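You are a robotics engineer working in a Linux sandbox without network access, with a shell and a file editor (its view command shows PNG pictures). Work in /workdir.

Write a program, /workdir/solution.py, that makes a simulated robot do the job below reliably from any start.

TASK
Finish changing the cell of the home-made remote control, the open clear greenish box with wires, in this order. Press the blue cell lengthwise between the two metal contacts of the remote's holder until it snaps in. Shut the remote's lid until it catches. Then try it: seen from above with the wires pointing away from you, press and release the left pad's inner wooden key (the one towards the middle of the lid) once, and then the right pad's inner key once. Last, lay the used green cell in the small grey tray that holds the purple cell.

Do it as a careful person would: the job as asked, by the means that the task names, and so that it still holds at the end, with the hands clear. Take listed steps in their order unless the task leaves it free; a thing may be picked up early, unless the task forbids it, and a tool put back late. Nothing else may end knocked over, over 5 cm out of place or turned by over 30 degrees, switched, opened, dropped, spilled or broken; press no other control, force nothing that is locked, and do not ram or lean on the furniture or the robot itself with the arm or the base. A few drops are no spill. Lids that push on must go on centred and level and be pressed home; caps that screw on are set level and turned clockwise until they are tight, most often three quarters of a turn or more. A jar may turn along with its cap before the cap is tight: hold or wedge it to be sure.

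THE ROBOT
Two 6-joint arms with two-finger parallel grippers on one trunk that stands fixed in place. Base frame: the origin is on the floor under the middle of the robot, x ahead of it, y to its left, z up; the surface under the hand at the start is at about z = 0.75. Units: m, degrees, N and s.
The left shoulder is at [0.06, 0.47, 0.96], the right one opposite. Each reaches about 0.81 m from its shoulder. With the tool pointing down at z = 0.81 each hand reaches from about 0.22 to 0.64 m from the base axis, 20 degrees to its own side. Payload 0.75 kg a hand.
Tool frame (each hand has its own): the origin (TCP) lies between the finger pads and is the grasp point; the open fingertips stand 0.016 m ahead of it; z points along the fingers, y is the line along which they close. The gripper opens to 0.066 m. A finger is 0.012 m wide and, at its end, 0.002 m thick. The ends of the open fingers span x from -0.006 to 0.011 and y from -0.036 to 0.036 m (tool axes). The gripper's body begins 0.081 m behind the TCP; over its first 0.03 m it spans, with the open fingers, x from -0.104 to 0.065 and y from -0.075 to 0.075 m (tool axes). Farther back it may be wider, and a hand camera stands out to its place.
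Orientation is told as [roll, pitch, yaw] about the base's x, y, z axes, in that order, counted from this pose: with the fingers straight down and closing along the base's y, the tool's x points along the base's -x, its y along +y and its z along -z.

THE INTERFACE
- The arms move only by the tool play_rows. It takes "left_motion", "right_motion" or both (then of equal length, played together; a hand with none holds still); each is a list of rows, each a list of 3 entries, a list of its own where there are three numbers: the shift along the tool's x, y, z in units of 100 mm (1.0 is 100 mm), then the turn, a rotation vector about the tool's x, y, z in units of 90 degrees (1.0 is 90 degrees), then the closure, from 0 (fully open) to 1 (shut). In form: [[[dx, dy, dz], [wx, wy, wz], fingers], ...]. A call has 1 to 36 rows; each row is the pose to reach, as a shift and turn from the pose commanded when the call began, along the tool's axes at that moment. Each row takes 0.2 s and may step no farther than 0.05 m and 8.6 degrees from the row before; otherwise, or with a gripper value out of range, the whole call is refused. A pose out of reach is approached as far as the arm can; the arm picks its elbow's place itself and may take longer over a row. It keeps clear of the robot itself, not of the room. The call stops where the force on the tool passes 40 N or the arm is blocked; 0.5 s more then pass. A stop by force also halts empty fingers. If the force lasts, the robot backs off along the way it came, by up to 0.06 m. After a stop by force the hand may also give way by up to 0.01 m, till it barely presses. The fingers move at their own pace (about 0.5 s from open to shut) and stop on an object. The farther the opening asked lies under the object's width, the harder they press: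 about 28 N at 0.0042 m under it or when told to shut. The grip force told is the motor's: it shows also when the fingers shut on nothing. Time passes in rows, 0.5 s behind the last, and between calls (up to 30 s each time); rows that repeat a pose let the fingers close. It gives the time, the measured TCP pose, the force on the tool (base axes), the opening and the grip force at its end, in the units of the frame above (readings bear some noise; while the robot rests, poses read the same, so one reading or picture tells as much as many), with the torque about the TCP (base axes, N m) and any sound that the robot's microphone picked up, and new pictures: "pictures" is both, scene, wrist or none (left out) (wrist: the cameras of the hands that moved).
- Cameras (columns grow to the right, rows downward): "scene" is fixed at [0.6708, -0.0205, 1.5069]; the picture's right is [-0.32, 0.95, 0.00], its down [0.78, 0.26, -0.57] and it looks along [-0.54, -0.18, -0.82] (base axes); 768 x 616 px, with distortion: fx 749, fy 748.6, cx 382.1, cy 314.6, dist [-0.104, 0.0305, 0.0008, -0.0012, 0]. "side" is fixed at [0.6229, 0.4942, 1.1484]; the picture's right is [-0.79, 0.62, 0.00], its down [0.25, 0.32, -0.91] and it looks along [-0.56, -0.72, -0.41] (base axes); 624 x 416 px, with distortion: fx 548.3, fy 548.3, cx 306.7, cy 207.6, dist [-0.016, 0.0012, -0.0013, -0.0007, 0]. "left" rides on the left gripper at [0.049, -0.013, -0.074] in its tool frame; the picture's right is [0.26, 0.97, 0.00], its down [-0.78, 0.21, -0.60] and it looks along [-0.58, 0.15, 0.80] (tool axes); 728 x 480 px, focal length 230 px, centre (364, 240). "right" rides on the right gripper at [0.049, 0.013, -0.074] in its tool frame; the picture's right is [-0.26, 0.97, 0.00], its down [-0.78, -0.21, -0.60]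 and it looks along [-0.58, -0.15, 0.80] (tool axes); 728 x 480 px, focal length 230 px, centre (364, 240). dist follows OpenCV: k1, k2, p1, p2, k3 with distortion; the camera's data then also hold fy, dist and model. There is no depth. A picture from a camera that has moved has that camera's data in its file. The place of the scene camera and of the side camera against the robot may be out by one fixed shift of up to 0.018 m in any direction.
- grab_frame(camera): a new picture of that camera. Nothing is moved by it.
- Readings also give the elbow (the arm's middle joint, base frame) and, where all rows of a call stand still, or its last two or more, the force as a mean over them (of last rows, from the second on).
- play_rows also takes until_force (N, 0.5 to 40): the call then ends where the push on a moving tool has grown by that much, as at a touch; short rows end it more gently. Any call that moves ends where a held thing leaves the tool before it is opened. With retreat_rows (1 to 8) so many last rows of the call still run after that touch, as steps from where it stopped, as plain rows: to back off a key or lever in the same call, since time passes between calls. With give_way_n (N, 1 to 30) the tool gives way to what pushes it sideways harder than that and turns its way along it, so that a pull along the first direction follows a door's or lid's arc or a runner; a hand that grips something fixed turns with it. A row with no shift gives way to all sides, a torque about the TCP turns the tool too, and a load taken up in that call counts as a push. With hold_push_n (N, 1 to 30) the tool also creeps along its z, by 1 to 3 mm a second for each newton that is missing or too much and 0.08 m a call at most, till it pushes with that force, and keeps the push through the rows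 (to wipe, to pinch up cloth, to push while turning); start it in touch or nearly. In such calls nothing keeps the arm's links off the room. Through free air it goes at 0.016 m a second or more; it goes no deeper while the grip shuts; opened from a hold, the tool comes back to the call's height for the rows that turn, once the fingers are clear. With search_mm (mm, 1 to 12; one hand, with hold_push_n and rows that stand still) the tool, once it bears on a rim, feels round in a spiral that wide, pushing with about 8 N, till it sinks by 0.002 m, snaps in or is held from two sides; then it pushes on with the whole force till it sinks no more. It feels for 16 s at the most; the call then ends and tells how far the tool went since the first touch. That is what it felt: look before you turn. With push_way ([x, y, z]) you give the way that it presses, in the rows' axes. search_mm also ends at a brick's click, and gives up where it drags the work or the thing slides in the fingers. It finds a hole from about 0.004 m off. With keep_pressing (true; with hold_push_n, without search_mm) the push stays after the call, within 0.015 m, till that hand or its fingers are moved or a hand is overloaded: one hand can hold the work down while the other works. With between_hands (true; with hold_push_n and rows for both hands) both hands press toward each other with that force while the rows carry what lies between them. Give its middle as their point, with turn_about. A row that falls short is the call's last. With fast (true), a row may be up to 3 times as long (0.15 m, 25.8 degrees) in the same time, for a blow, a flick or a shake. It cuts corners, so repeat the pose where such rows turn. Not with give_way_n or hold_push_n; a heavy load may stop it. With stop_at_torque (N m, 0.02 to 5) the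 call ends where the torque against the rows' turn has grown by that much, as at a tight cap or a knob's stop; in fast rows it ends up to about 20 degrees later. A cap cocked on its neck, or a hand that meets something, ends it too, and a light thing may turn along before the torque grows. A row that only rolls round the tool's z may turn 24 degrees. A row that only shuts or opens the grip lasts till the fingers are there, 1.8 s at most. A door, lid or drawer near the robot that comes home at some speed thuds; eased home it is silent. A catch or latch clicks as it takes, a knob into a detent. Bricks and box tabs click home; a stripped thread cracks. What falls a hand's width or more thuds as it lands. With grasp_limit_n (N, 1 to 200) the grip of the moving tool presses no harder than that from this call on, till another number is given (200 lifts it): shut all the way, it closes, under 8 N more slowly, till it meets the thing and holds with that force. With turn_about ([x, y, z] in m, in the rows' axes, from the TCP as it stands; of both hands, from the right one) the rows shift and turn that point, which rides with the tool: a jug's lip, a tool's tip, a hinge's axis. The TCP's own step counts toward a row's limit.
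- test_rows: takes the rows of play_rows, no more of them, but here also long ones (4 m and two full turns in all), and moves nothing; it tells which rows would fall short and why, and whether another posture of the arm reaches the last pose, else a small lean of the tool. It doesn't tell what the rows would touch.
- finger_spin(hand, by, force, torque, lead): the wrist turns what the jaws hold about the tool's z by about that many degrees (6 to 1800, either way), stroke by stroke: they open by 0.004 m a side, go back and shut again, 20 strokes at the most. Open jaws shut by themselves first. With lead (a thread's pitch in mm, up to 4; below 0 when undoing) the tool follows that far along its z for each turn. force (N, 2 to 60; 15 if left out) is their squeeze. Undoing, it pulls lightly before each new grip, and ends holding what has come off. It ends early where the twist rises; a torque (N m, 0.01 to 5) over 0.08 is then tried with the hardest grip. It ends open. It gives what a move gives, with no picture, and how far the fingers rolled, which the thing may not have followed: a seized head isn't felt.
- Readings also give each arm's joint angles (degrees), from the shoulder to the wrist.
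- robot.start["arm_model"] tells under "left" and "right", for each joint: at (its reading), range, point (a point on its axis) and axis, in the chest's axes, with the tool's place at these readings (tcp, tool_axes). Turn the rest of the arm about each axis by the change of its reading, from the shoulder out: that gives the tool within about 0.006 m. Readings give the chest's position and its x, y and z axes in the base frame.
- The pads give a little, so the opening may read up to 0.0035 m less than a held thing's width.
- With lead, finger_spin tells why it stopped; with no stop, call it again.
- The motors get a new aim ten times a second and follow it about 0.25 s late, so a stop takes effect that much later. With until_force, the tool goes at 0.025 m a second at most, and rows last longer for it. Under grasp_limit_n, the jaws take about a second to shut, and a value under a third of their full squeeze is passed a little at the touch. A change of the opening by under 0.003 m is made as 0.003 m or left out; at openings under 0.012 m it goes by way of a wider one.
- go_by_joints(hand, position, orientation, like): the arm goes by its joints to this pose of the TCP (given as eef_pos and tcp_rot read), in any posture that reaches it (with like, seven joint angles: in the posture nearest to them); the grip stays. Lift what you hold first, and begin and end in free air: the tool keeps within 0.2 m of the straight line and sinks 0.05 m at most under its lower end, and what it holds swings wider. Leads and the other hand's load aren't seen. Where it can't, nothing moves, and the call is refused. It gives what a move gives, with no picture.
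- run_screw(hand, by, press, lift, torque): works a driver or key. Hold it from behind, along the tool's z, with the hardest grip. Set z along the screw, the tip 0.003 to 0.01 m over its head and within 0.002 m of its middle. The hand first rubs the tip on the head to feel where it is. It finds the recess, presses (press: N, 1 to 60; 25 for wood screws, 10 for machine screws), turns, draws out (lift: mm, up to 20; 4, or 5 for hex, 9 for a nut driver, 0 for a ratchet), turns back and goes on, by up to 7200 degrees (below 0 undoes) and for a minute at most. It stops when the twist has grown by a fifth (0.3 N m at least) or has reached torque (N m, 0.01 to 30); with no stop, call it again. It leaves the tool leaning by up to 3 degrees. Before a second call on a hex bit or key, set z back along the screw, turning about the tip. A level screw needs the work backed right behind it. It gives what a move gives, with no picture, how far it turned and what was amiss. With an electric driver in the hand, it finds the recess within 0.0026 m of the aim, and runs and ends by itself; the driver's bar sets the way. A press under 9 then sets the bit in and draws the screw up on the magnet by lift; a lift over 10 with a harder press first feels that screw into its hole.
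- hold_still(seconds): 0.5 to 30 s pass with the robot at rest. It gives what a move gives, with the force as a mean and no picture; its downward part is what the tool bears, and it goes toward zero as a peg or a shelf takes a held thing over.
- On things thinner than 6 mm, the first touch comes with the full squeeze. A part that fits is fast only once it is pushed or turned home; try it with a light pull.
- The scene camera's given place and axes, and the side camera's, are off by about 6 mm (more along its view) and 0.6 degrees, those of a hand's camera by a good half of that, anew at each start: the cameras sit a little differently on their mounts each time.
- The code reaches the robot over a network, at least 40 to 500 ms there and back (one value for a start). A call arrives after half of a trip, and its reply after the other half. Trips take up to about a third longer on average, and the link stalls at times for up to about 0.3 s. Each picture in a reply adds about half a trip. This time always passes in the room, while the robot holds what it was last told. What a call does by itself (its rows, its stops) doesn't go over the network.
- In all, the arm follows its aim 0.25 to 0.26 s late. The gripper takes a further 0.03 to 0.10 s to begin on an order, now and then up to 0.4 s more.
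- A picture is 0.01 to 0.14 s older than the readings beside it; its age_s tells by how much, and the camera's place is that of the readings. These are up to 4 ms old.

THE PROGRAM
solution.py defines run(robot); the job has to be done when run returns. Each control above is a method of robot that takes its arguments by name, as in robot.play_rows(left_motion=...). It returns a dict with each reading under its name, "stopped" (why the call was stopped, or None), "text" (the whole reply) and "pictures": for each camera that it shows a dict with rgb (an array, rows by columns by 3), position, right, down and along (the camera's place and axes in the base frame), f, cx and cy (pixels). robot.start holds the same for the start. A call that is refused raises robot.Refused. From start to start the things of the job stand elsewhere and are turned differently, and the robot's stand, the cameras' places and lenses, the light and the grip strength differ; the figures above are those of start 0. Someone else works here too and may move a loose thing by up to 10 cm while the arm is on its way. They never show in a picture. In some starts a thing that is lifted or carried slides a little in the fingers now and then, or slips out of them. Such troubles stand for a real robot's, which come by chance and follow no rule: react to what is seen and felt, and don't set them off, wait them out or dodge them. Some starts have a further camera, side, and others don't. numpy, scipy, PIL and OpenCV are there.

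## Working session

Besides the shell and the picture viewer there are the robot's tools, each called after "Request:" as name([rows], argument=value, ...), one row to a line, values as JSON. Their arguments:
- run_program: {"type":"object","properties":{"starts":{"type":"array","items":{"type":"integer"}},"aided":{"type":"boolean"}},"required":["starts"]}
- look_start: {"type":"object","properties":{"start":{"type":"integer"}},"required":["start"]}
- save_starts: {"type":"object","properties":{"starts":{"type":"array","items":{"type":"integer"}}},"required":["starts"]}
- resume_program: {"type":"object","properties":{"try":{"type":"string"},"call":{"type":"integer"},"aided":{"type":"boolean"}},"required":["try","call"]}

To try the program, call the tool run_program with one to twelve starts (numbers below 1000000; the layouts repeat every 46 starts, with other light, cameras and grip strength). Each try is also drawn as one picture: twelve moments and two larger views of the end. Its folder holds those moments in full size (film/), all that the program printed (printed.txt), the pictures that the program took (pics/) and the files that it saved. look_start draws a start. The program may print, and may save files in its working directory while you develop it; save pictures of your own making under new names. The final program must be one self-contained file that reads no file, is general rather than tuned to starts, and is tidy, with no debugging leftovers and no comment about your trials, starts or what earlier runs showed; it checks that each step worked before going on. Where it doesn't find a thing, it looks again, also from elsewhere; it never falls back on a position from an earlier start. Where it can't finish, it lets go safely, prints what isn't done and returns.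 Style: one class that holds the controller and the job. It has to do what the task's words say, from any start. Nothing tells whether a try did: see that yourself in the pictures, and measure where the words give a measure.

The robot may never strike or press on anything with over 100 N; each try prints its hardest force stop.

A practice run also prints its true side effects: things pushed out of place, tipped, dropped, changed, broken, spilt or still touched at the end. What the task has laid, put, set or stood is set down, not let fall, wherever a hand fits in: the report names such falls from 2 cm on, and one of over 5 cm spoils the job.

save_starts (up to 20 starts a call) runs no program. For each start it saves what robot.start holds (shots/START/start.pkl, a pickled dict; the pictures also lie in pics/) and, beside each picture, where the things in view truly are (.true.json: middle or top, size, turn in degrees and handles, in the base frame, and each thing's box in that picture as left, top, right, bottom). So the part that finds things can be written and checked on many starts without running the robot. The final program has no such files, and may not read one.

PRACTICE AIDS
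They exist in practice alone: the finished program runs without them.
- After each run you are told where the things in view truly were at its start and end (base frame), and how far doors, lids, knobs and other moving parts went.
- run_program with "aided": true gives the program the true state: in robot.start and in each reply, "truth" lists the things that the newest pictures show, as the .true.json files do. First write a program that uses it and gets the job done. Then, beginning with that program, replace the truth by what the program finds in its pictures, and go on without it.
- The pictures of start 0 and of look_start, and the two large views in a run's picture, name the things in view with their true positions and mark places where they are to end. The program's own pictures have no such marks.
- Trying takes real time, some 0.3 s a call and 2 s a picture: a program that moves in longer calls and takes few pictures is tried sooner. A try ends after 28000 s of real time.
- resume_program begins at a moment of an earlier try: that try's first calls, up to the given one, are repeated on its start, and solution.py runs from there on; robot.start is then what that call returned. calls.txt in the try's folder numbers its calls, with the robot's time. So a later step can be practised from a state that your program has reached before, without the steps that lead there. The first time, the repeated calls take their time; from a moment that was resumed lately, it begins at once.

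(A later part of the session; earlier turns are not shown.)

Request:
run_program(starts=[167,168,170,172,173,174,175,176,177,184,185,187], aided=true)

```text
start 167: the program ran to its end; ended at 324 s after 194 calls; force stops 0; side effects: none; picture: runs/077_start167/film.png
truly, at the start (base frame, m): remote control middle [0.57, 0.032, 0.76], turned -38.0 degrees; remote control lid middle [0.532, -0.016, 0.792], turned to 120.2 degrees (shut 0.0, open 125.0); left pad inner key middle [0.513, -0.011, 0.795], slid to -0.0 (shut 0.0, open 0.002); right pad inner key middle [0.545, -0.037, 0.797], slid to -0.0 (shut 0.0, open 0.002); lithium cell middle [0.303, 0.083, 0.757], turned 120.0 degrees; cell tray top [0.39, 0.1, 0.753], turned -90.0 degrees; lithium cell middle [0.35, -0.17, 0.757], turned -90.0 degrees; left pad forward key middle [0.498, -0.009, 0.808], slid to -0.0 (shut 0.0, open 0.002); left pad outer key middle [0.491, 0.005, 0.797], slid to -0.0 (shut 0.0, open 0.002); right pad forward key middle [0.551, -0.05, 0.809], slid to -0.0 (shut 0.0, open 0.002); left pad reverse key middle [0.506, 0.002, 0.785], slid to -0.0 (shut 0.0, open 0.002); right pad outer key middle [0.565, -0.052, 0.796], slid to -0.0 (shut 0.0, open 0.002); lithium cell middle [0.414, 0.1, 0.761], turned -89.0 degrees; cell tray middle [0.39, 0.1, 0.757], turned -90.0 degrees; right pad reverse key middle [0.558, -0.038, 0.785], slid to -0.0 (shut 0.0, open 0.002); craft stick middle [0.49, 0.185, 0.751], turned -87.0 degrees
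truly, at the end (base frame, m): remote control middle [0.569, 0.049, 0.76], turned -37.0 degrees; remote control lid middle [0.567, 0.049, 0.77], turned to -0.0 degrees (shut 0.0, open 125.0); left pad inner key middle [0.557, 0.064, 0.775], slid to -0.0 (shut 0.0, open 0.002); right pad inner key middle [0.59, 0.041, 0.775], slid to -0.0 (shut 0.0, open 0.002); lithium cell middle [0.389, 0.103, 0.761], turned 90.0 degrees; cell tray top [0.39, 0.1, 0.753], turned -90.0 degrees; spare motor middle [0.435, -0.41, 0.758], turned -30.0 degrees; spare motor middle [0.44, -0.51, 0.758], turned -110.0 degrees; craft stick offcut middle [0.425, 0.302, 0.751], turned 10.0 degrees; solder coil middle [0.49, -0.44, 0.754], turned -90.0 degrees; cardboard plate middle [0.5, 0.39, 0.751], turned -86.0 degrees; craft stick middle [0.49, 0.266, 0.751], turned -82.0 degrees; cardboard plate middle [0.5, 0.57, 0.751], turned -97.0 degrees; brass tip cleaner middle [0.575, -0.415, 0.761], turned -90.0 degrees; craft stick middle [0.504, 0.239, 0.751], turned -87.0 degrees; craft stick offcut middle [0.575, 0.485, 0.751], turned -75.0 degrees
truly, parts that move: remote control lid turns from 0 (shut) to 125 (open) degrees: 120.2 at the start, -0 to 125 on the way, -0 at the end; left pad inner key slides from 0 (shut) to 2 (open) mm: -0 at the start, -0 to 1.5 on the way, -0 at the end; right pad inner key slides from 0 (shut) to 2 (open) mm: -0 at the start, -0 to 1.5 on the way, -0 at the end; left pad forward key slides from 0 (shut) to 2 (open) mm: -0 at the start, -0 to -0 on the way, -0 at the end; left pad outer key slides from 0 (shut) to 2 (open) mm: -0 at the start, -0 to -0 on the way, -0 at the end; right pad forward key slides from 0 (shut) to 2 (open) mm: -0 at the start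, -0 to -0 on the way, -0 at the end; left pad reverse key slides from 0 (shut) to 2 (open) mm: -0 at the start, -0 to -0 on the way, -0 at the end; right pad outer key slides from 0 (shut) to 2 (open) mm: -0 at the start, -0 to -0 on the way, -0 at the end
The job is done.

start 168: the program ran to its end; ended at 314 s after 209 calls; force stops 0; side effects: none; picture: runs/077_start168/film.png
truly, at the start (base frame, m): remote control middle [0.432, -0.137, 0.761], turned 68.0 degrees; remote control lid middle [0.49, -0.161, 0.791], turned to 121.6 degrees (shut 0.0, open 125.0); left pad inner key middle [0.491, -0.18, 0.793], slid to -0.0 (shut 0.0, open 0.002); right pad inner key middle [0.507, -0.143, 0.795], slid to -0.0 (shut 0.0, open 0.002); lithium cell middle [0.306, -0.049, 0.757], turned 20.0 degrees; cell tray top [0.39, 0.05, 0.753], turned -90.0 degrees; lithium cell middle [0.414, 0.05, 0.761], turned -89.0 degrees; cell tray middle [0.39, 0.05, 0.757], turned -90.0 degrees; blue and red wire middle [0.406, -0.033, 0.759]; green and black wire middle [0.404, -0.034, 0.758]; near gear motor middle [0.422, -0.033, 0.757], turned -93.0 degrees; blue and red wire middle [0.425, -0.051, 0.759]; green and black wire middle [0.425, -0.051, 0.758]; far gear motor middle [0.348, -0.07, 0.755], turned -121.0 degrees; near small motor middle [0.417, -0.056, 0.758], turned -110.0 degrees; near small motor flag middle [0.422, -0.057, 0.758], turned to 0.0 degrees (shut 0.0, open 360.0)
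truly, at the end (base frame, m): remote control middle [0.42, -0.151, 0.761], turned 68.0 degrees; remote control lid middle [0.421, -0.152, 0.771], turned to -0.0 degrees (shut 0.0, open 125.0); left pad inner key middle [0.409, -0.166, 0.777], slid to -0.0 (shut 0.0, open 0.002); right pad inner key middle [0.422, -0.128, 0.777], slid to -0.0 (shut 0.0, open 0.002); lithium cell middle [0.389, 0.052, 0.761], turned -91.0 degrees; cell tray top [0.393, 0.051, 0.753], turned -91.0 degrees; craft stick offcut middle [0.425, 0.45, 0.751], turned -18.0 degrees; spare motor middle [0.435, -0.46, 0.758], turned -30.0 degrees; spare motor middle [0.44, -0.56, 0.758], turned -110.0 degrees; solder coil middle [0.49, -0.49, 0.754], turned -90.0 degrees; craft stick offcut middle [0.425, 0.252, 0.751], turned 10.0 degrees; cardboard plate middle [0.5, 0.34, 0.751], turned -86.0 degrees; cardboard plate middle [0.5, 0.52, 0.751], turned -97.0 degrees; left pad outer key middle [0.396, -0.191, 0.777], slid to -0.0 (shut 0.0, open 0.002); left pad forward key middle [0.39, -0.173, 0.777], slid to -0.0 (shut 0.0, open 0.002); left pad reverse key middle [0.415, -0.184, 0.776], slid to -0.0 (shut 0.0, open 0.002)
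truly, parts that move: remote control lid turns from 0 (shut) to 125 (open) degrees: 121.6 at the start, -0 to 125 on the way, -0 at the end; left pad inner key slides from 0 (shut) to 2 (open) mm: -0 at the start, -0 to 1.5 on the way, -0 at the end; right pad inner key slides from 0 (shut) to 2 (open) mm: -0 at the start, -0 to 1.5 on the way, -0 at the end; near small motor flag turns from 0 (shut) to 360 (open) degrees: 0 at the start, 0 to 51992.2 on the way, 51992.2 at the end; left pad forward key slides from 0 (shut) to 2 (open) mm: -0 at the start, -0 to -0 on the way, -0 at the end; left pad outer key slides from 0 (shut) to 2 (open) mm: -0 at the start, -0 to -0 on the way, -0 at the end; left pad reverse key slides from 0 (shut) to 2 (open) mm: -0 at the start, -0 to -0 on the way, -0 at the end; right pad forward key slides from 0 (shut) to 2 (open) mm: -0 at the start, -0 to -0 on the way, -0 at the end
The job is done.

start 170: the program ran to its end; ended at 390 s after 240 calls; force stops 0; side effects: none; picture: runs/077_start170/film.png
truly, at the start (base frame, m): remote control middle [0.435, -0.034, 0.76], turned -126.0 degrees; remote control lid middle [0.386, 0.003, 0.792], turned to 120.2 degrees (shut 0.0, open 125.0); left pad inner key middle [0.39, 0.022, 0.795], slid to -0.0 (shut 0.0, open 0.002); right pad inner key middle [0.366, -0.011, 0.797], slid to -0.0 (shut 0.0, open 0.002); lithium cell middle [0.29, 0.106, 0.757], turned -118.0 degrees; cell tray top [0.39, 0.15, 0.753], turned -90.0 degrees; left pad forward key middle [0.392, 0.037, 0.808], slid to -0.0 (shut 0.0, open 0.002); left pad outer key middle [0.406, 0.044, 0.797], slid to -0.0 (shut 0.0, open 0.002); right pad forward key middle [0.353, -0.017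, 0.809], slid to -0.0 (shut 0.0, open 0.002); left pad reverse key middle [0.403, 0.029, 0.785], slid to -0.0 (shut 0.0, open 0.002); cell tray middle [0.39, 0.15, 0.757], turned -90.0 degrees; lithium cell middle [0.414, 0.15, 0.761], turned -89.0 degrees; right pad outer key middle [0.351, -0.031, 0.796], slid to -0.0 (shut 0.0, open 0.002); right pad reverse key middle [0.364, -0.025, 0.785], slid to -0.0 (shut 0.0, open 0.002); lithium cell middle [0.35, -0.12, 0.757], turned -90.0 degrees; near gear motor flag middle [0.398, -0.128, 0.755], turned to 0.0 degrees (shut 0.0, open 360.0)
truly, at the end (base frame, m): remote control middle [0.44, -0.055, 0.76], turned -122.0 degrees; remote control lid middle [0.439, -0.053, 0.77], turned to -0.0 degrees (shut 0.0, open 125.0); left pad inner key middle [0.454, -0.042, 0.775], slid to -0.0 (shut 0.0, open 0.002); right pad inner key middle [0.433, -0.077, 0.775], slid to -0.0 (shut 0.0, open 0.002); lithium cell middle [0.388, 0.149, 0.761], turned 90.0 degrees; cell tray top [0.39, 0.15, 0.753], turned -90.0 degrees; spare motor middle [0.44, -0.46, 0.758], turned -110.0 degrees; craft stick offcut middle [0.425, 0.352, 0.751], turned 10.0 degrees; spare motor middle [0.435, -0.36, 0.758], turned -30.0 degrees; craft stick offcut middle [0.425, 0.55, 0.751], turned -18.0 degrees; solder coil middle [0.49, -0.39, 0.754], turned -90.0 degrees; cardboard plate middle [0.5, 0.44, 0.751], turned -86.0 degrees; craft stick middle [0.49, 0.316, 0.751], turned -82.0 degrees; craft stick middle [0.504, 0.289, 0.751], turned -87.0 degrees; pliers middle [0.455, -0.632, 0.756], turned -78.0 degrees; craft stick middle [0.497, 0.262, 0.751], turned -80.0 degrees
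truly, parts that move: remote control lid turns from 0 (shut) to 125 (open) degrees: 120.2 at the start, -0 to 123.9 on the way, -0 at the end; left pad inner key slides from 0 (shut) to 2 (open) mm: -0 at the start, -0 to 1.5 on the way, -0 at the end; right pad inner key slides from 0 (shut) to 2 (open) mm: -0 at the start, -0 to 1.5 on the way, -0 at the end; left pad forward key slides from 0 (shut) to 2 (open) mm: -0 at the start, -0 to -0 on the way, -0 at the end; left pad outer key slides from 0 (shut) to 2 (open) mm: -0 at the start, -0 to -0 on the way, -0 at the end; right pad forward key slides from 0 (shut) to 2 (open) mm: -0 at the start, -0 to -0 on the way, -0 at the end; left pad reverse key slides from 0 (shut) to 2 (open) mm: -0 at the start, -0 to -0 on the way, -0 at the end; right pad outer key slides from 0 (shut) to 2 (open) mm: -0 at the start, -0 to -0 on the way, -0 at the end
Setback: the remote is not where it was.
Setback: the blue cell is not where it was.
Setback: the green cell has moved.
The job is done.

start 172: the program ran to its end; ended at 244 s after 186 calls; force stops 0; side effects: none; picture: runs/077_start172/film.png
truly, at the start (base frame, m): remote control middle [0.453, -0.006, 0.761], turned -19.0 degrees; remote control lid middle [0.431, -0.065, 0.791], turned to 120.8 degrees (shut 0.0, open 125.0); left pad inner key middle [0.412, -0.067, 0.794], slid to -0.0 (shut 0.0, open 0.002); right pad inner key middle [0.45, -0.081, 0.795], slid to -0.0 (shut 0.0, open 0.002); lithium cell middle [0.292, 0.056, 0.757], turned -129.0 degrees; cell tray top [0.39, 0.1, 0.753], turned -90.0 degrees; lithium cell middle [0.414, 0.1, 0.761], turned -89.0 degrees; cell tray middle [0.39, 0.1, 0.757], turned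 -90.0 degrees; far small motor middle [0.494, 0.078, 0.758], turned 159.0 degrees; far small motor flag middle [0.492, 0.073, 0.758], turned to 0.0 degrees (shut 0.0, open 360.0); craft stick middle [0.49, 0.185, 0.751], turned -87.0 degrees; left pad forward key middle [0.397, -0.069, 0.806], slid to -0.0 (shut 0.0, open 0.002); craft stick middle [0.497, 0.212, 0.751], turned -80.0 degrees; far gear motor middle [0.515, 0.08, 0.755], turned 152.0 degrees; far gear motor flag middle [0.505, 0.06, 0.755], turned to -0.0 degrees (shut 0.0, open 360.0); left pad outer key middle [0.385, -0.058, 0.795], slid to -0.0 (shut 0.0, open 0.002)
truly, at the end (base frame, m): remote control middle [0.447, -0.001, 0.76], turned -23.0 degrees; remote control lid middle [0.445, -0.002, 0.77], turned to 0.2 degrees (shut 0.0, open 125.0); left pad inner key middle [0.432, 0.011, 0.775], slid to -0.0 (shut 0.0, open 0.002); right pad inner key middle [0.47, -0.003, 0.775], slid to -0.0 (shut 0.0, open 0.002); lithium cell middle [0.387, 0.099, 0.761], turned 90.0 degrees; cell tray top [0.39, 0.1, 0.753], turned -90.0 degrees; spare motor middle [0.435, -0.41, 0.758], turned -30.0 degrees; craft stick offcut middle [0.425, 0.5, 0.751], turned -18.0 degrees; craft stick offcut middle [0.425, 0.302, 0.751], turned 10.0 degrees; spare motor middle [0.44, -0.51, 0.758], turned -110.0 degrees; wire snippet middle [0.46, -0.38, 0.751], turned -70.0 degrees; cardboard plate middle [0.5, 0.39, 0.751], turned -86.0 degrees; solder coil middle [0.49, -0.44, 0.754], turned -90.0 degrees; craft stick middle [0.49, 0.266, 0.751], turned -82.0 degrees; cardboard plate middle [0.5, 0.57, 0.751], turned -97.0 degrees; craft stick middle [0.504, 0.239, 0.751], turned -87.0 degrees
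truly, parts that move: remote control lid turns from 0 (shut) to 125 (open) degrees: 120.8 at the start, -0 to 123.7 on the way, 0.2 at the end; left pad inner key slides from 0 (shut) to 2 (open) mm: -0 at the start, -0 to 1.5 on the way, -0 at the end; right pad inner key slides from 0 (shut) to 2 (open) mm: -0 at the start, -0 to 1.5 on the way, -0 at the end; far small motor flag turns from 0 (shut) to 360 (open) degrees: 0 at the start, 0 to 42152.8 on the way, 42152.8 at the end; left pad forward key slides from 0 (shut) to 2 (open) mm: -0 at the start, -0 to -0 on the way, -0 at the end; far gear motor flag turns from 0 (shut) to 360 (open) degrees: -0 at the start, -0 to -0 on the way, -0 at the end; left pad outer key slides from 0 (shut) to 2 (open) mm: -0 at the start, -0 to -0 on the way, -0 at the end; right pad forward key slides from 0 (shut) to 2 (open) mm: -0 at the start, -0 to -0 on the way, -0 at the end
The job is done.

start 173: the program ran to its end; ended at 258 s after 172 calls; force stops 4, the hardest at 40 N; side effects: none; picture: runs/077_start173/film.png
truly, at the start (base frame, m): remote control middle [0.487, -0.105, 0.76], turned 161.0 degrees; remote control lid middle [0.509, -0.047, 0.792], turned to 120.3 degrees (shut 0.0, open 125.0); left pad inner key middle [0.528, -0.046, 0.795], slid to -0.0 (shut 0.0, open 0.002); right pad inner key middle [0.49, -0.032, 0.797], slid to -0.0 (shut 0.0, open 0.002); lithium cell middle [0.36, 0.0, 0.757], turned -55.0 degrees; cell tray top [0.44, 0.05, 0.753], turned -90.0 degrees; lithium cell middle [0.399, -0.22, 0.757], turned -90.0 degrees; far gear motor middle [0.424, -0.189, 0.755], turned -28.0 degrees; far small motor middle [0.445, -0.188, 0.758], turned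 -21.0 degrees; far gear motor flag middle [0.434, -0.169, 0.755], turned to -0.0 degrees (shut 0.0, open 360.0); far small motor flag middle [0.447, -0.183, 0.758], turned to 0.0 degrees (shut 0.0, open 360.0); green and black wire middle [0.442, -0.198, 0.754]; blue and red wire middle [0.442, -0.199, 0.753]; green and black wire middle [0.447, -0.24, 0.758]; blue and red wire middle [0.448, -0.241, 0.757]; near small motor middle [0.407, -0.121, 0.758], turned -19.0 degrees
truly, at the end (base frame, m): remote control middle [0.471, -0.118, 0.76], turned 162.0 degrees; remote control lid middle [0.473, -0.117, 0.77], turned to -0.0 degrees (shut 0.0, open 125.0); left pad inner key middle [0.487, -0.128, 0.775], slid to -0.0 (shut 0.0, open 0.002); right pad inner key middle [0.448, -0.118, 0.775], slid to -0.0 (shut 0.0, open 0.002); lithium cell middle [0.438, 0.051, 0.761], turned -90.0 degrees; cell tray top [0.44, 0.05, 0.753], turned -90.0 degrees; craft stick offcut middle [0.475, 0.45, 0.751], turned -18.0 degrees; spare motor middle [0.485, -0.46, 0.758], turned -30.0 degrees; green and black wire middle [0.44, -0.249, 0.757]; blue and red wire middle [0.44, -0.248, 0.757]; spare motor middle [0.49, -0.56, 0.758], turned -110.0 degrees; craft stick offcut middle [0.475, 0.252, 0.751], turned 10.0 degrees; solder coil middle [0.54, -0.49, 0.754], turned -90.0 degrees; blue and red wire middle [0.438, -0.205, 0.753]; green and black wire middle [0.438, -0.203, 0.754]; far small motor middle [0.455, -0.213, 0.76], turned -61.0 degrees
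truly, parts that move: remote control lid turns from 0 (shut) to 125 (open) degrees: 120.3 at the start, -0 to 125 on the way, -0 at the end; left pad inner key slides from 0 (shut) to 2 (open) mm: -0 at the start, -0 to 1.5 on the way, -0 at the end; right pad inner key slides from 0 (shut) to 2 (open) mm: -0 at the start, -0 to 1.5 on the way, -0 at the end; far gear motor flag turns from 0 (shut) to 360 (open) degrees: -0 at the start, -0 to -0 on the way, -0 at the end; far small motor flag turns from 0 (shut) to 360 (open) degrees: 0 at the start, 0 to 0 on the way, 0 at the end; right pad forward key slides from 0 (shut) to 2 (open) mm: -0 at the start, -0 to -0 on the way, -0 at the end; left pad forward key slides from 0 (shut) to 2 (open) mm: -0 at the start, -0 to -0 on the way, -0 at the end; right pad outer key slides from 0 (shut) to 2 (open) mm: -0 at the start, -0 to -0 on the way, -0 at the end
Setback: the right arm was stopped (stopped in row 4 (right hand): the force on the tool passed its limit at 40 N (the readings are from after the stop); the commanded pose is now the measured one).
Setback: the right arm was stopped (stopped in row 4 (right hand): the force on the tool passed its limit at 40 N (the readings are from after the stop); the commanded pose is now the measured one).
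The job is done.

start 174: the program ran to its end; ended at 226 s after 167 calls; force stops 0; side effects: none; picture: runs/077_start174/film.png
truly, at the start (base frame, m): remote control middle [0.421, -0.132, 0.76], turned -101.0 degrees; remote control lid middle [0.361, -0.119, 0.792], turned to 120.2 degrees (shut 0.0, open 125.0); left pad inner key middle [0.357, -0.101, 0.795], slid to -0.0 (shut 0.0, open 0.002); right pad inner key middle [0.348, -0.14, 0.797], slid to -0.0 (shut 0.0, open 0.002); lithium cell middle [0.305, -0.007, 0.757], turned 118.0 degrees; cell tray top [0.39, 0.1, 0.753], turned -90.0 degrees; left pad forward key middle [0.353, -0.086, 0.808], slid to -0.0 (shut 0.0, open 0.002); left pad outer key middle [0.362, -0.073, 0.797], slid to -0.0 (shut 0.0, open 0.002); near gear motor flag middle [0.426, -0.233, 0.755], turned to 0.0 degrees (shut 0.0, open 360.0); near gear motor middle [0.449, -0.23, 0.755], turned 99.0 degrees; lithium cell middle [0.414, 0.1, 0.761], turned -89.0 degrees; cell tray middle [0.39, 0.1, 0.757], turned -90.0 degrees; near small motor middle [0.448, -0.21, 0.758], turned 81.0 degrees; near small motor flag middle [0.443, -0.209, 0.758], turned to -0.0 degrees (shut 0.0, open 360.0); right pad outer key middle [0.343, -0.165, 0.796], slid to -0.0 (shut 0.0, open 0.002); right pad forward key middle [0.339, -0.151, 0.809], slid to -0.0 (shut 0.0, open 0.002)
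truly, at the end (base frame, m): remote control middle [0.403, -0.133, 0.76], turned -113.0 degrees; remote control lid middle [0.401, -0.132, 0.77], turned to -0.0 degrees (shut 0.0, open 125.0); left pad inner key middle [0.414, -0.118, 0.775], slid to -0.0 (shut 0.0, open 0.002); right pad inner key middle [0.4, -0.156, 0.775], slid to -0.0 (shut 0.0, open 0.002); lithium cell middle [0.389, 0.103, 0.761], turned 90.0 degrees; cell tray top [0.39, 0.1, 0.753], turned -90.0 degrees; spare motor middle [0.435, -0.41, 0.758], turned -30.0 degrees; wire snippet middle [0.415, -0.469, 0.751], turned -20.0 degrees; spare motor middle [0.44, -0.51, 0.758], turned -110.0 degrees; wire snippet middle [0.46, -0.38, 0.751], turned -70.0 degrees; craft stick offcut middle [0.425, 0.302, 0.751], turned 10.0 degrees; solder coil middle [0.49, -0.44, 0.754], turned -90.0 degrees; near gear motor flag middle [0.426, -0.233, 0.755], turned to 0.0 degrees (shut 0.0, open 360.0); near gear motor middle [0.449, -0.23, 0.755], turned 99.0 degrees; right pad outer key middle [0.39, -0.179, 0.775], slid to -0.0 (shut 0.0, open 0.002); craft stick middle [0.49, 0.266, 0.751], turned -82.0 degrees
truly, parts that move: remote control lid turns from 0 (shut) to 125 (open) degrees: 120.2 at the start, -0 to 120.2 on the way, -0 at the end; left pad inner key slides from 0 (shut) to 2 (open) mm: -0 at the start, -0 to 1.5 on the way, -0 at the end; right pad inner key slides from 0 (shut) to 2 (open) mm: -0 at the start, -0 to 1.5 on the way, -0 at the end; left pad forward key slides from 0 (shut) to 2 (open) mm: -0 at the start, -0 to -0 on the way, -0 at the end; left pad outer key slides from 0 (shut) to 2 (open) mm: -0 at the start, -0 to -0 on the way, -0 at the end; near gear motor flag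 turns from 0 (shut) to 360 (open) degrees: 0 at the start, 0 to 0 on the way, 0 at the end; near small motor flag turns from 0 (shut) to 360 (open) degrees: -0 at the start, -0 to 48389.8 on the way, 48389.8 at the end; right pad outer key slides from 0 (shut) to 2 (open) mm: -0 at the start, -0 to -0 on the way, -0 at the end
The job is done.

start 175: the program ran to its end; ended at 238 s after 167 calls; force stops 0; side effects: none; picture: runs/077_start175/film.png
truly, at the start (base frame, m): remote control middle [0.412, 0.004, 0.76], turned -36.0 degrees; remote control lid middle [0.375, -0.045, 0.792], turned to 120.2 degrees (shut 0.0, open 125.0); left pad inner key middle [0.357, -0.041, 0.795], slid to -0.0 (shut 0.0, open 0.002); right pad inner key middle [0.389, -0.065, 0.797], slid to -0.0 (shut 0.0, open 0.002); lithium cell middle [0.303, 0.071, 0.757], turned -138.0 degrees; cell tray top [0.39, 0.15, 0.753], turned -90.0 degrees; right pad forward key middle [0.395, -0.078, 0.809], slid to -0.0 (shut 0.0, open 0.002); right pad outer key middle [0.409, -0.08, 0.796], slid to -0.0 (shut 0.0, open 0.002); left pad forward key middle [0.342, -0.039, 0.808], slid to -0.0 (shut 0.0, open 0.002); right pad reverse key middle [0.403, -0.067, 0.785], slid to -0.0 (shut 0.0, open 0.002); lithium cell middle [0.35, -0.12, 0.757], turned -90.0 degrees; left pad outer key middle [0.334, -0.025, 0.797], slid to -0.0 (shut 0.0, open 0.002); left pad reverse key middle [0.349, -0.028, 0.785], slid to -0.0 (shut 0.0, open 0.002); near gear motor flag middle [0.506, -0.032, 0.755], turned to 0.0 degrees (shut 0.0, open 360.0); near small motor flag middle [0.491, -0.007, 0.758], turned to -0.0 degrees (shut 0.0, open 360.0); near small motor middle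 [0.494, -0.003, 0.758], turned 147.0 degrees
truly, at the end (base frame, m): remote control middle [0.401, -0.001, 0.76], turned -36.0 degrees; remote control lid middle [0.4, -0.002, 0.77], turned to -0.0 degrees (shut 0.0, open 125.0); left pad inner key middle [0.39, 0.014, 0.775], slid to -0.0 (shut 0.0, open 0.002); right pad inner key middle [0.423, -0.009, 0.775], slid to -0.0 (shut 0.0, open 0.002); lithium cell middle [0.392, 0.149, 0.761], turned 90.0 degrees; cell tray top [0.39, 0.15, 0.753], turned -90.0 degrees; spare motor middle [0.44, -0.46, 0.758], turned -110.0 degrees; craft stick offcut middle [0.425, 0.352, 0.751], turned 10.0 degrees; spare motor middle [0.435, -0.36, 0.758], turned -30.0 degrees; craft stick offcut middle [0.425, 0.55, 0.751], turned -18.0 degrees; solder coil middle [0.49, -0.39, 0.754], turned -90.0 degrees; cardboard plate middle [0.5, 0.44, 0.751], turned -86.0 degrees; craft stick middle [0.49, 0.316, 0.751], turned -82.0 degrees; craft stick middle [0.504, 0.289, 0.751], turned -87.0 degrees; pliers middle [0.455, -0.632, 0.756], turned -78.0 degrees; craft stick middle [0.497, 0.262, 0.751], turned -80.0 degrees
truly, parts that move: remote control lid turns from 0 (shut) to 125 (open) degrees: 120.2 at the start, -0 to 122.6 on the way, -0 at the end; left pad inner key slides from 0 (shut) to 2 (open) mm: -0 at the start, -0 to 1.5 on the way, -0 at the end; right pad inner key slides from 0 (shut) to 2 (open) mm: -0 at the start, -0 to 1.5 on the way, -0 at the end; right pad forward key slides from 0 (shut) to 2 (open) mm: -0 at the start, -0 to -0 on the way, -0 at the end; right pad outer key slides from 0 (shut) to 2 (open) mm: -0 at the start, -0 to -0 on the way, -0 at the end; left pad forward key slides from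 0 (shut) to 2 (open) mm: -0 at the start, -0 to -0 on the way, -0 at the end; right pad reverse key slides from 0 (shut) to 2 (open) mm: -0 at the start, -0 to -0 on the way, -0 at the end; left pad outer key slides from 0 (shut) to 2 (open) mm: -0 at the start, -0 to -0 on the way, -0 at the end
The job is done.

start 176: the program ran to its end; ended at 307 s after 187 calls; force stops 0; side effects: none; picture: runs/077_start176/film.png
truly, at the start (base frame, m): remote control middle [0.477, -0.172, 0.76], turned -85.0 degrees; remote control lid middle [0.416, -0.176, 0.792], turned to 120.2 degrees (shut 0.0, open 125.0); left pad inner key middle [0.407, -0.159, 0.795], slid to -0.0 (shut 0.0, open 0.002); right pad inner key middle [0.409, -0.199, 0.797], slid to -0.0 (shut 0.0, open 0.002); lithium cell middle [0.382, 0.019, 0.757], turned 24.0 degrees; cell tray top [0.44, 0.1, 0.753], turned -90.0 degrees; right pad forward key middle [0.403, -0.213, 0.809], slid to -0.0 (shut 0.0, open 0.002); right pad outer key middle [0.412, -0.224, 0.796], slid to -0.0 (shut 0.0, open 0.002); right pad reverse key middle [0.417, -0.211, 0.785], slid to -0.0 (shut 0.0, open 0.002); left pad forward key middle [0.399, -0.146, 0.808], slid to -0.0 (shut 0.0, open 0.002); spare motor shaft middle [0.494, -0.394, 0.758], turned to -0.0 degrees (shut 0.0, open 360.0); spare motor middle [0.485, -0.41, 0.758], turned -30.0 degrees; left pad outer key middle [0.404, -0.131, 0.797], slid to -0.0 (shut 0.0, open 0.002); left pad reverse key middle [0.412, -0.145, 0.785], slid to -0.0 (shut 0.0, open 0.002); near gear motor flag middle [0.51, -0.268, 0.755], turned to 0.0 degrees (shut 0.0, open 360.0); lithium cell middle [0.4, -0.17, 0.757], turned -90.0 degrees
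truly, at the end (base frame, m): remote control middle [0.506, -0.174, 0.76], turned -86.0 degrees; remote control lid middle [0.505, -0.173, 0.77], turned to -0.0 degrees (shut 0.0, open 125.0); left pad inner key middle [0.51, -0.155, 0.775], slid to -0.0 (shut 0.0, open 0.002); right pad inner key middle [0.515, -0.195, 0.775], slid to -0.0 (shut 0.0, open 0.002); lithium cell middle [0.441, 0.096, 0.761], turned -90.0 degrees; cell tray top [0.44, 0.1, 0.753], turned -90.0 degrees; wire snippet middle [0.465, -0.469, 0.751], turned -20.0 degrees; spare motor middle [0.485, -0.41, 0.758], turned -30.0 degrees; craft stick offcut middle [0.475, 0.5, 0.751], turned -18.0 degrees; spare motor shaft middle [0.494, -0.394, 0.758], turned to -0.0 degrees (shut 0.0, open 360.0); spare motor middle [0.49, -0.51, 0.758], turned -110.0 degrees; craft stick offcut middle [0.475, 0.302, 0.751], turned 10.0 degrees; wire snippet middle [0.51, -0.38, 0.751], turned -70.0 degrees; solder coil middle [0.54, -0.44, 0.754], turned -90.0 degrees; cardboard plate middle [0.55, 0.39, 0.751], turned -86.0 degrees; near gear motor flag middle [0.51, -0.268, 0.755], turned to 0.0 degrees (shut 0.0, open 360.0)
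truly, parts that move: remote control lid turns from 0 (shut) to 125 (open) degrees: 120.2 at the start, -0 to 122.1 on the way, -0 at the end; left pad inner key slides from 0 (shut) to 2 (open) mm: -0 at the start, -0 to 1.5 on the way, -0 at the end; right pad inner key slides from 0 (shut) to 2 (open) mm: -0 at the start, -0 to 1.5 on the way, -0 at the end; right pad forward key slides from 0 (shut) to 2 (open) mm: -0 at the start, -0 to -0 on the way, -0 at the end; right pad outer key slides from 0 (shut) to 2 (open) mm: -0 at the start, -0 to -0 on the way, -0 at the end; right pad reverse key slides from 0 (shut) to 2 (open) mm: -0 at the start, -0 to -0 on the way, -0 at the end; left pad forward key slides from 0 (shut) to 2 (open) mm: -0 at the start, -0 to -0 on the way, -0 at the end; spare motor shaft turns from 0 (shut) to 360 (open) degrees: -0 at the start, -0 to -0 on the way, -0 at the end
The job is done.

start 177: the program ran to its end; ended at 222 s after 164 calls; force stops 0; side effects: none; picture: runs/077_start177/film.png
truly, at the start (base frame, m): remote control middle [0.473, -0.072, 0.76], turned 134.0 degrees; remote control lid middle [0.518, -0.03, 0.792], turned to 120.2 degrees (shut 0.0, open 125.0); left pad inner key middle [0.535, -0.038, 0.795], slid to -0.0 (shut 0.0, open 0.002); right pad inner key middle [0.508, -0.008, 0.797], slid to -0.0 (shut 0.0, open 0.002); lithium cell middle [0.35, -0.014, 0.757], turned -96.0 degrees; cell tray top [0.44, 0.05, 0.753], turned -90.0 degrees; far small motor middle [0.398, -0.127, 0.758], turned -48.0 degrees; far small motor flag middle [0.402, -0.123, 0.758], turned to -0.0 degrees (shut 0.0, open 360.0); lithium cell middle [0.4, -0.22, 0.757], turned -90.0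 degrees; far gear motor middle [0.378, -0.119, 0.755], turned -56.0 degrees; green and black wire middle [0.371, -0.123, 0.754]; blue and red wire middle [0.369, -0.125, 0.753]; far gear motor flag middle [0.396, -0.106, 0.755], turned to -0.0 degrees (shut 0.0, open 360.0); green and black wire middle [0.334, -0.135, 0.753]; blue and red wire middle [0.334, -0.133, 0.753]; cell tray middle [0.44, 0.05, 0.757], turned -90.0 degrees
truly, at the end (base frame, m): remote control middle [0.478, -0.076, 0.76], turned 132.0 degrees; remote control lid middle [0.48, -0.076, 0.77], turned to -0.0 degrees (shut 0.0, open 125.0); left pad inner key middle [0.487, -0.093, 0.775], slid to -0.0 (shut 0.0, open 0.002); right pad inner key middle [0.458, -0.064, 0.775], slid to -0.0 (shut 0.0, open 0.002); lithium cell middle [0.44, 0.047, 0.761], turned 91.0 degrees; cell tray top [0.44, 0.05, 0.753], turned -90.0 degrees; craft stick offcut middle [0.475, 0.45, 0.751], turned -18.0 degrees; spare motor middle [0.485, -0.46, 0.758], turned -30.0 degrees; spare motor middle [0.49, -0.56, 0.758], turned -110.0 degrees; craft stick offcut middle [0.475, 0.252, 0.751], turned 10.0 degrees; solder coil middle [0.54, -0.49, 0.754], turned -90.0 degrees; cardboard plate middle [0.55, 0.34, 0.751], turned -86.0 degrees; cardboard plate middle [0.55, 0.52, 0.751], turned -97.0 degrees; green and black wire middle [0.337, -0.135, 0.753]; blue and red wire middle [0.337, -0.134, 0.753]; blue and red wire middle [0.37, -0.125, 0.753]
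truly, parts that move: remote control lid turns from 0 (shut) to 125 (open) degrees: 120.2 at the start, -0 to 122.1 on the way, -0 at the end; left pad inner key slides from 0 (shut) to 2 (open) mm: -0 at the start, -0 to 1.5 on the way, -0 at the end; right pad inner key slides from 0 (shut) to 2 (open) mm: -0 at the start, -0 to 1.5 on the way, -0 at the end; far small motor flag turns from 0 (shut) to 360 (open) degrees: -0 at the start, -0 to 47155.1 on the way, 47155.1 at the end; far gear motor flag turns from 0 (shut) to 360 (open) degrees: -0 at the start, -0 to -0 on the way, -0 at the end; right pad forward key slides from 0 (shut) to 2 (open) mm: -0 at the start, -0 to -0 on the way, -0 at the end; left pad forward key slides from 0 (shut) to 2 (open) mm: -0 at the start, -0 to -0 on the way, -0 at the end; right pad outer key slides from 0 (shut) to 2 (open) mm: -0 at the start, -0 to -0 on the way, -0 at the end
The job is done.

start 184: the program ran to its end; ended at 257 s after 182 calls; force stops 0; side effects: none; picture: runs/077_start184/film.png
truly, at the start (base frame, m): remote control middle [0.376, -0.056, 0.76], turned -71.0 degrees; remote control lid middle [0.318, -0.076, 0.792], turned to 120.2 degrees (shut 0.0, open 125.0); left pad inner key middle [0.305, -0.062, 0.795], slid to -0.0 (shut 0.0, open 0.002); right pad inner key middle [0.318, -0.1, 0.797], slid to -0.0 (shut 0.0, open 0.002); lithium cell middle [0.243, -0.008, 0.757], turned -6.0 degrees; cell tray top [0.34, 0.1, 0.753], turned -90.0 degrees; left pad forward key middle [0.294, -0.052, 0.808], slid to -0.0 (shut 0.0, open 0.002); left pad outer key middle [0.295, -0.036, 0.797], slid to -0.0 (shut 0.0, open 0.002); lithium cell middle [0.364,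 0.1, 0.761], turned -89.0 degrees; left pad reverse key middle [0.306, -0.047, 0.785], slid to -0.0 (shut 0.0, open 0.002); cell tray middle [0.34, 0.1, 0.757], turned -90.0 degrees; right pad forward key middle [0.316, -0.115, 0.809], slid to -0.0 (shut 0.0, open 0.002); right pad outer key middle [0.326, -0.124, 0.796], slid to -0.0 (shut 0.0, open 0.002); right pad reverse key middle [0.328, -0.109, 0.785], slid to -0.0 (shut 0.0, open 0.002); far small motor flag middle [0.462, -0.038, 0.758], turned to -0.0 degrees (shut 0.0, open 360.0); far small motor middle [0.467, -0.037, 0.758], turned 108.0 degrees
truly, at the end (base frame, m): remote control middle [0.384, -0.061, 0.76], turned -70.0 degrees; remote control lid middle [0.383, -0.061, 0.77], turned to -0.0 degrees (shut 0.0, open 125.0); left pad inner key middle [0.383, -0.042, 0.775], slid to -0.0 (shut 0.0, open 0.002); right pad inner key middle [0.398, -0.079, 0.775], slid to -0.0 (shut 0.0, open 0.002); lithium cell middle [0.34, 0.098, 0.761], turned 91.0 degrees; cell tray top [0.34, 0.1, 0.753], turned -90.0 degrees; spare motor middle [0.385, -0.41, 0.758], turned -30.0 degrees; craft stick offcut middle [0.375, 0.5, 0.751], turned -18.0 degrees; spare motor middle [0.39, -0.51, 0.758], turned -110.0 degrees; solder coil middle [0.44, -0.44, 0.754], turned -90.0 degrees; craft stick offcut middle [0.375, 0.302, 0.751], turned 10.0 degrees; cardboard plate middle [0.45, 0.39, 0.751], turned -86.0 degrees; cardboard plate middle [0.45, 0.57, 0.751], turned -97.0 degrees; craft stick middle [0.44, 0.266, 0.751], turned -82.0 degrees; brass tip cleaner middle [0.525, -0.415, 0.761], turned -90.0 degrees; craft stick offcut middle [0.525, 0.485, 0.751], turned -75.0 degrees
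truly, parts that move: remote control lid turns from 0 (shut) to 125 (open) degrees: 120.2 at the start, -0 to 122.1 on the way, -0 at the end; left pad inner key slides from 0 (shut) to 2 (open) mm: -0 at the start, -0 to 1.5 on the way, -0 at the end; right pad inner key slides from 0 (shut) to 2 (open) mm: -0 at the start, -0 to 1.5 on the way, -0 at the end; left pad forward key slides from 0 (shut) to 2 (open) mm: -0 at the start, -0 to -0 on the way, -0 at the end; left pad outer key slides from 0 (shut) to 2 (open) mm: -0 at the start, -0 to -0 on the way, -0 at the end; left pad reverse key slides from 0 (shut) to 2 (open) mm: -0 at the start, -0 to -0 on the way, -0 at the end; right pad forward key slides from 0 (shut) to 2 (open) mm: -0 at the start, -0 to -0 on the way, -0 at the end; right pad outer key slides from 0 (shut) to 2 (open) mm: -0 at the start, -0 to -0 on the way, -0 at the end
The job is done.

start 185: the program ran to its end; ended at 261 s after 191 calls; force stops 0; side effects: none; picture: runs/077_start185/film.png
truly, at the start (base frame, m): remote control middle [0.603, 0.1, 0.76], turned -55.0 degrees; remote control lid middle [0.552, 0.066, 0.792], turned to 120.2 degrees (shut 0.0, open 125.0); left pad inner key middle [0.536, 0.076, 0.795], slid to -0.0 (shut 0.0, open 0.002); right pad inner key middle [0.559, 0.042, 0.797], slid to -0.0 (shut 0.0, open 0.002); lithium cell middle [0.371, 0.071, 0.757], turned 175.0 degrees; cell tray top [0.44, 0.15, 0.753], turned -90.0 degrees; lithium cell middle [0.4, -0.12, 0.757], turned -90.0 degrees; cell tray middle [0.44, 0.15, 0.757], turned -90.0 degrees; lithium cell middle [0.464, 0.15, 0.761], turned -89.0 degrees; right pad forward key middle [0.56, 0.028,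 0.809], slid to -0.0 (shut 0.0, open 0.002); left pad outer key middle [0.52, 0.099, 0.797], slid to -0.0 (shut 0.0, open 0.002); left pad forward key middle [0.522, 0.083, 0.808], slid to -0.0 (shut 0.0, open 0.002); right pad outer key middle [0.573, 0.022, 0.796], slid to -0.0 (shut 0.0, open 0.002); right pad reverse key middle [0.571, 0.037, 0.785], slid to -0.0 (shut 0.0, open 0.002); left pad reverse key middle [0.533, 0.091, 0.785], slid to -0.0 (shut 0.0, open 0.002); spare motor middle [0.485, -0.36, 0.758], turned -30.0 degrees
truly, at the end (base frame, m): remote control middle [0.604, 0.111, 0.76], turned -59.0 degrees; remote control lid middle [0.603, 0.111, 0.77], turned to -0.0 degrees (shut 0.0, open 125.0); left pad inner key middle [0.599, 0.129, 0.775], slid to -0.0 (shut 0.0, open 0.002); right pad inner key middle [0.621, 0.095, 0.775], slid to -0.0 (shut 0.0, open 0.002); lithium cell middle [0.44, 0.146, 0.761], turned 90.0 degrees; cell tray top [0.44, 0.15, 0.753], turned -90.0 degrees; craft stick offcut middle [0.475, 0.352, 0.751], turned 10.0 degrees; spare motor middle [0.49, -0.46, 0.758], turned -110.0 degrees; spare motor middle [0.485, -0.36, 0.758], turned -30.0 degrees; craft stick offcut middle [0.475, 0.55, 0.751], turned -18.0 degrees; solder coil middle [0.54, -0.39, 0.754], turned -90.0 degrees; cardboard plate middle [0.55, 0.44, 0.751], turned -86.0 degrees; craft stick middle [0.54, 0.316, 0.751], turned -82.0 degrees; pliers middle [0.504, -0.632, 0.756], turned -78.0 degrees; craft stick middle [0.554, 0.289, 0.751], turned -87.0 degrees; craft stick middle [0.547, 0.262, 0.751], turned -80.0 degrees
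truly, parts that move: remote control lid turns from 0 (shut) to 125 (open) degrees: 120.2 at the start, -0 to 122.9 on the way, -0 at the end; left pad inner key slides from 0 (shut) to 2 (open) mm: -0 at the start, -0 to 1.5 on the way, -0 at the end; right pad inner key slides from 0 (shut) to 2 (open) mm: -0 at the start, -0 to 1.5 on the way, -0 at the end; right pad forward key slides from 0 (shut) to 2 (open) mm: -0 at the start, -0 to -0 on the way, -0 at the end; left pad outer key slides from 0 (shut) to 2 (open) mm: -0 at the start, -0 to -0 on the way, -0 at the end; left pad forward key slides from 0 (shut) to 2 (open) mm: -0 at the start, -0 to -0 on the way, -0 at the end; right pad outer key slides from 0 (shut) to 2 (open) mm: -0 at the start, -0 to -0 on the way, -0 at the end; right pad reverse key slides from 0 (shut) to 2 (open) mm: -0 at the start, -0 to -0 on the way, -0 at the end
The job is done.

start 187: the program ran to its end; ended at 295 s after 209 calls; force stops 2, the hardest at 40 N; side effects: none; picture: runs/077_start187/film.png
truly, at the start (base frame, m): remote control middle [0.568, 0.149, 0.762], turned 6.0 degrees; remote control lid middle [0.574, 0.085, 0.789], turned to 122.0 degrees (shut 0.0, open 125.0); left pad inner key middle [0.557, 0.075, 0.792], slid to -0.0 (shut 0.0, open 0.002); right pad inner key middle [0.597, 0.079, 0.793], slid to -0.0 (shut 0.0, open 0.002); lithium cell middle [0.308, 0.162, 0.757], turned -49.0 degrees; cell tray top [0.39, 0.2, 0.753], turned -90.0 degrees; lithium cell middle [0.35, -0.07, 0.757], turned -90.0 degrees; lithium cell middle [0.414, 0.2, 0.761], turned -89.0 degrees; craft stick middle [0.49, 0.285, 0.751], turned -87.0 degrees; craft stick middle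 [0.497, 0.312, 0.751], turned -80.0 degrees; cell tray middle [0.39, 0.2, 0.757], turned -90.0 degrees; craft stick offcut middle [0.425, 0.402, 0.751], turned 10.0 degrees; craft stick middle [0.504, 0.339, 0.751], turned -87.0 degrees; craft stick middle [0.49, 0.366, 0.751], turned -82.0 degrees; far small motor middle [0.554, 0.255, 0.758], turned -169.0 degrees; far small motor flag middle [0.555, 0.25, 0.758], turned to -0.0 degrees (shut 0.0, open 360.0)
truly, at the end (base frame, m): remote control middle [0.557, 0.159, 0.761], turned -2.0 degrees; remote control lid middle [0.556, 0.157, 0.772], turned to -0.0 degrees (shut 0.0, open 125.0); left pad inner key middle [0.539, 0.164, 0.777], slid to -0.0 (shut 0.0, open 0.002); right pad inner key middle [0.579, 0.164, 0.777], slid to -0.0 (shut 0.0, open 0.002); lithium cell middle [0.391, 0.201, 0.761], turned -91.0 degrees; cell tray top [0.39, 0.2, 0.753], turned -90.0 degrees; craft stick offcut middle [0.425, 0.402, 0.751], turned 10.0 degrees; spare motor middle [0.44, -0.41, 0.758], turned -110.0 degrees; spare motor middle [0.435, -0.31, 0.758], turned -30.0 degrees; craft stick middle [0.49, 0.366, 0.751], turned -82.0 degrees; solder coil middle [0.49, -0.34, 0.754], turned -90.0 degrees; pliers middle [0.454, -0.582, 0.756], turned -78.0 degrees; cardboard plate middle [0.5, 0.49, 0.751], turned -86.0 degrees; craft stick middle [0.504, 0.339, 0.751], turned -87.0 degrees; craft stick middle [0.497, 0.312, 0.751], turned -80.0 degrees; craft stick middle [0.49, 0.285, 0.751], turned -87.0 degrees
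truly, parts that move: remote control lid turns from 0 (shut) to 125 (open) degrees: 122 at the start, -0 to 123.9 on the way, -0 at the end; left pad inner key slides from 0 (shut) to 2 (open) mm: -0 at the start, -0 to 1.5 on the way, -0 at the end; right pad inner key slides from 0 (shut) to 2 (open) mm: -0 at the start, -0 to 1.5 on the way, -0 at the end; far small motor flag turns from 0 (shut) to 360 (open) degrees: -0 at the start, -0 to 50532.8 on the way, 50532.8 at the end; left pad outer key slides from 0 (shut) to 2 (open) mm: -0 at the start, -0 to -0 on the way, -0 at the end; left pad forward key slides from 0 (shut) to 2 (open) mm: -0 at the start, -0 to -0 on the way, -0 at the end; left pad reverse key slides from 0 (shut) to 2 (open) mm: -0 at the start, -0 to -0 on the way, -0 at the end; right pad forward key slides from 0 (shut) to 2 (open) mm: -0 at the start, -0 to -0 on the way, -0 at the end
Setback: the left arm was stopped (stopped in row 7 (left hand): the force on the tool passed its limit at 40 N (the readings are from after the stop); the commanded pose is now the measured one).
The job is done.
```

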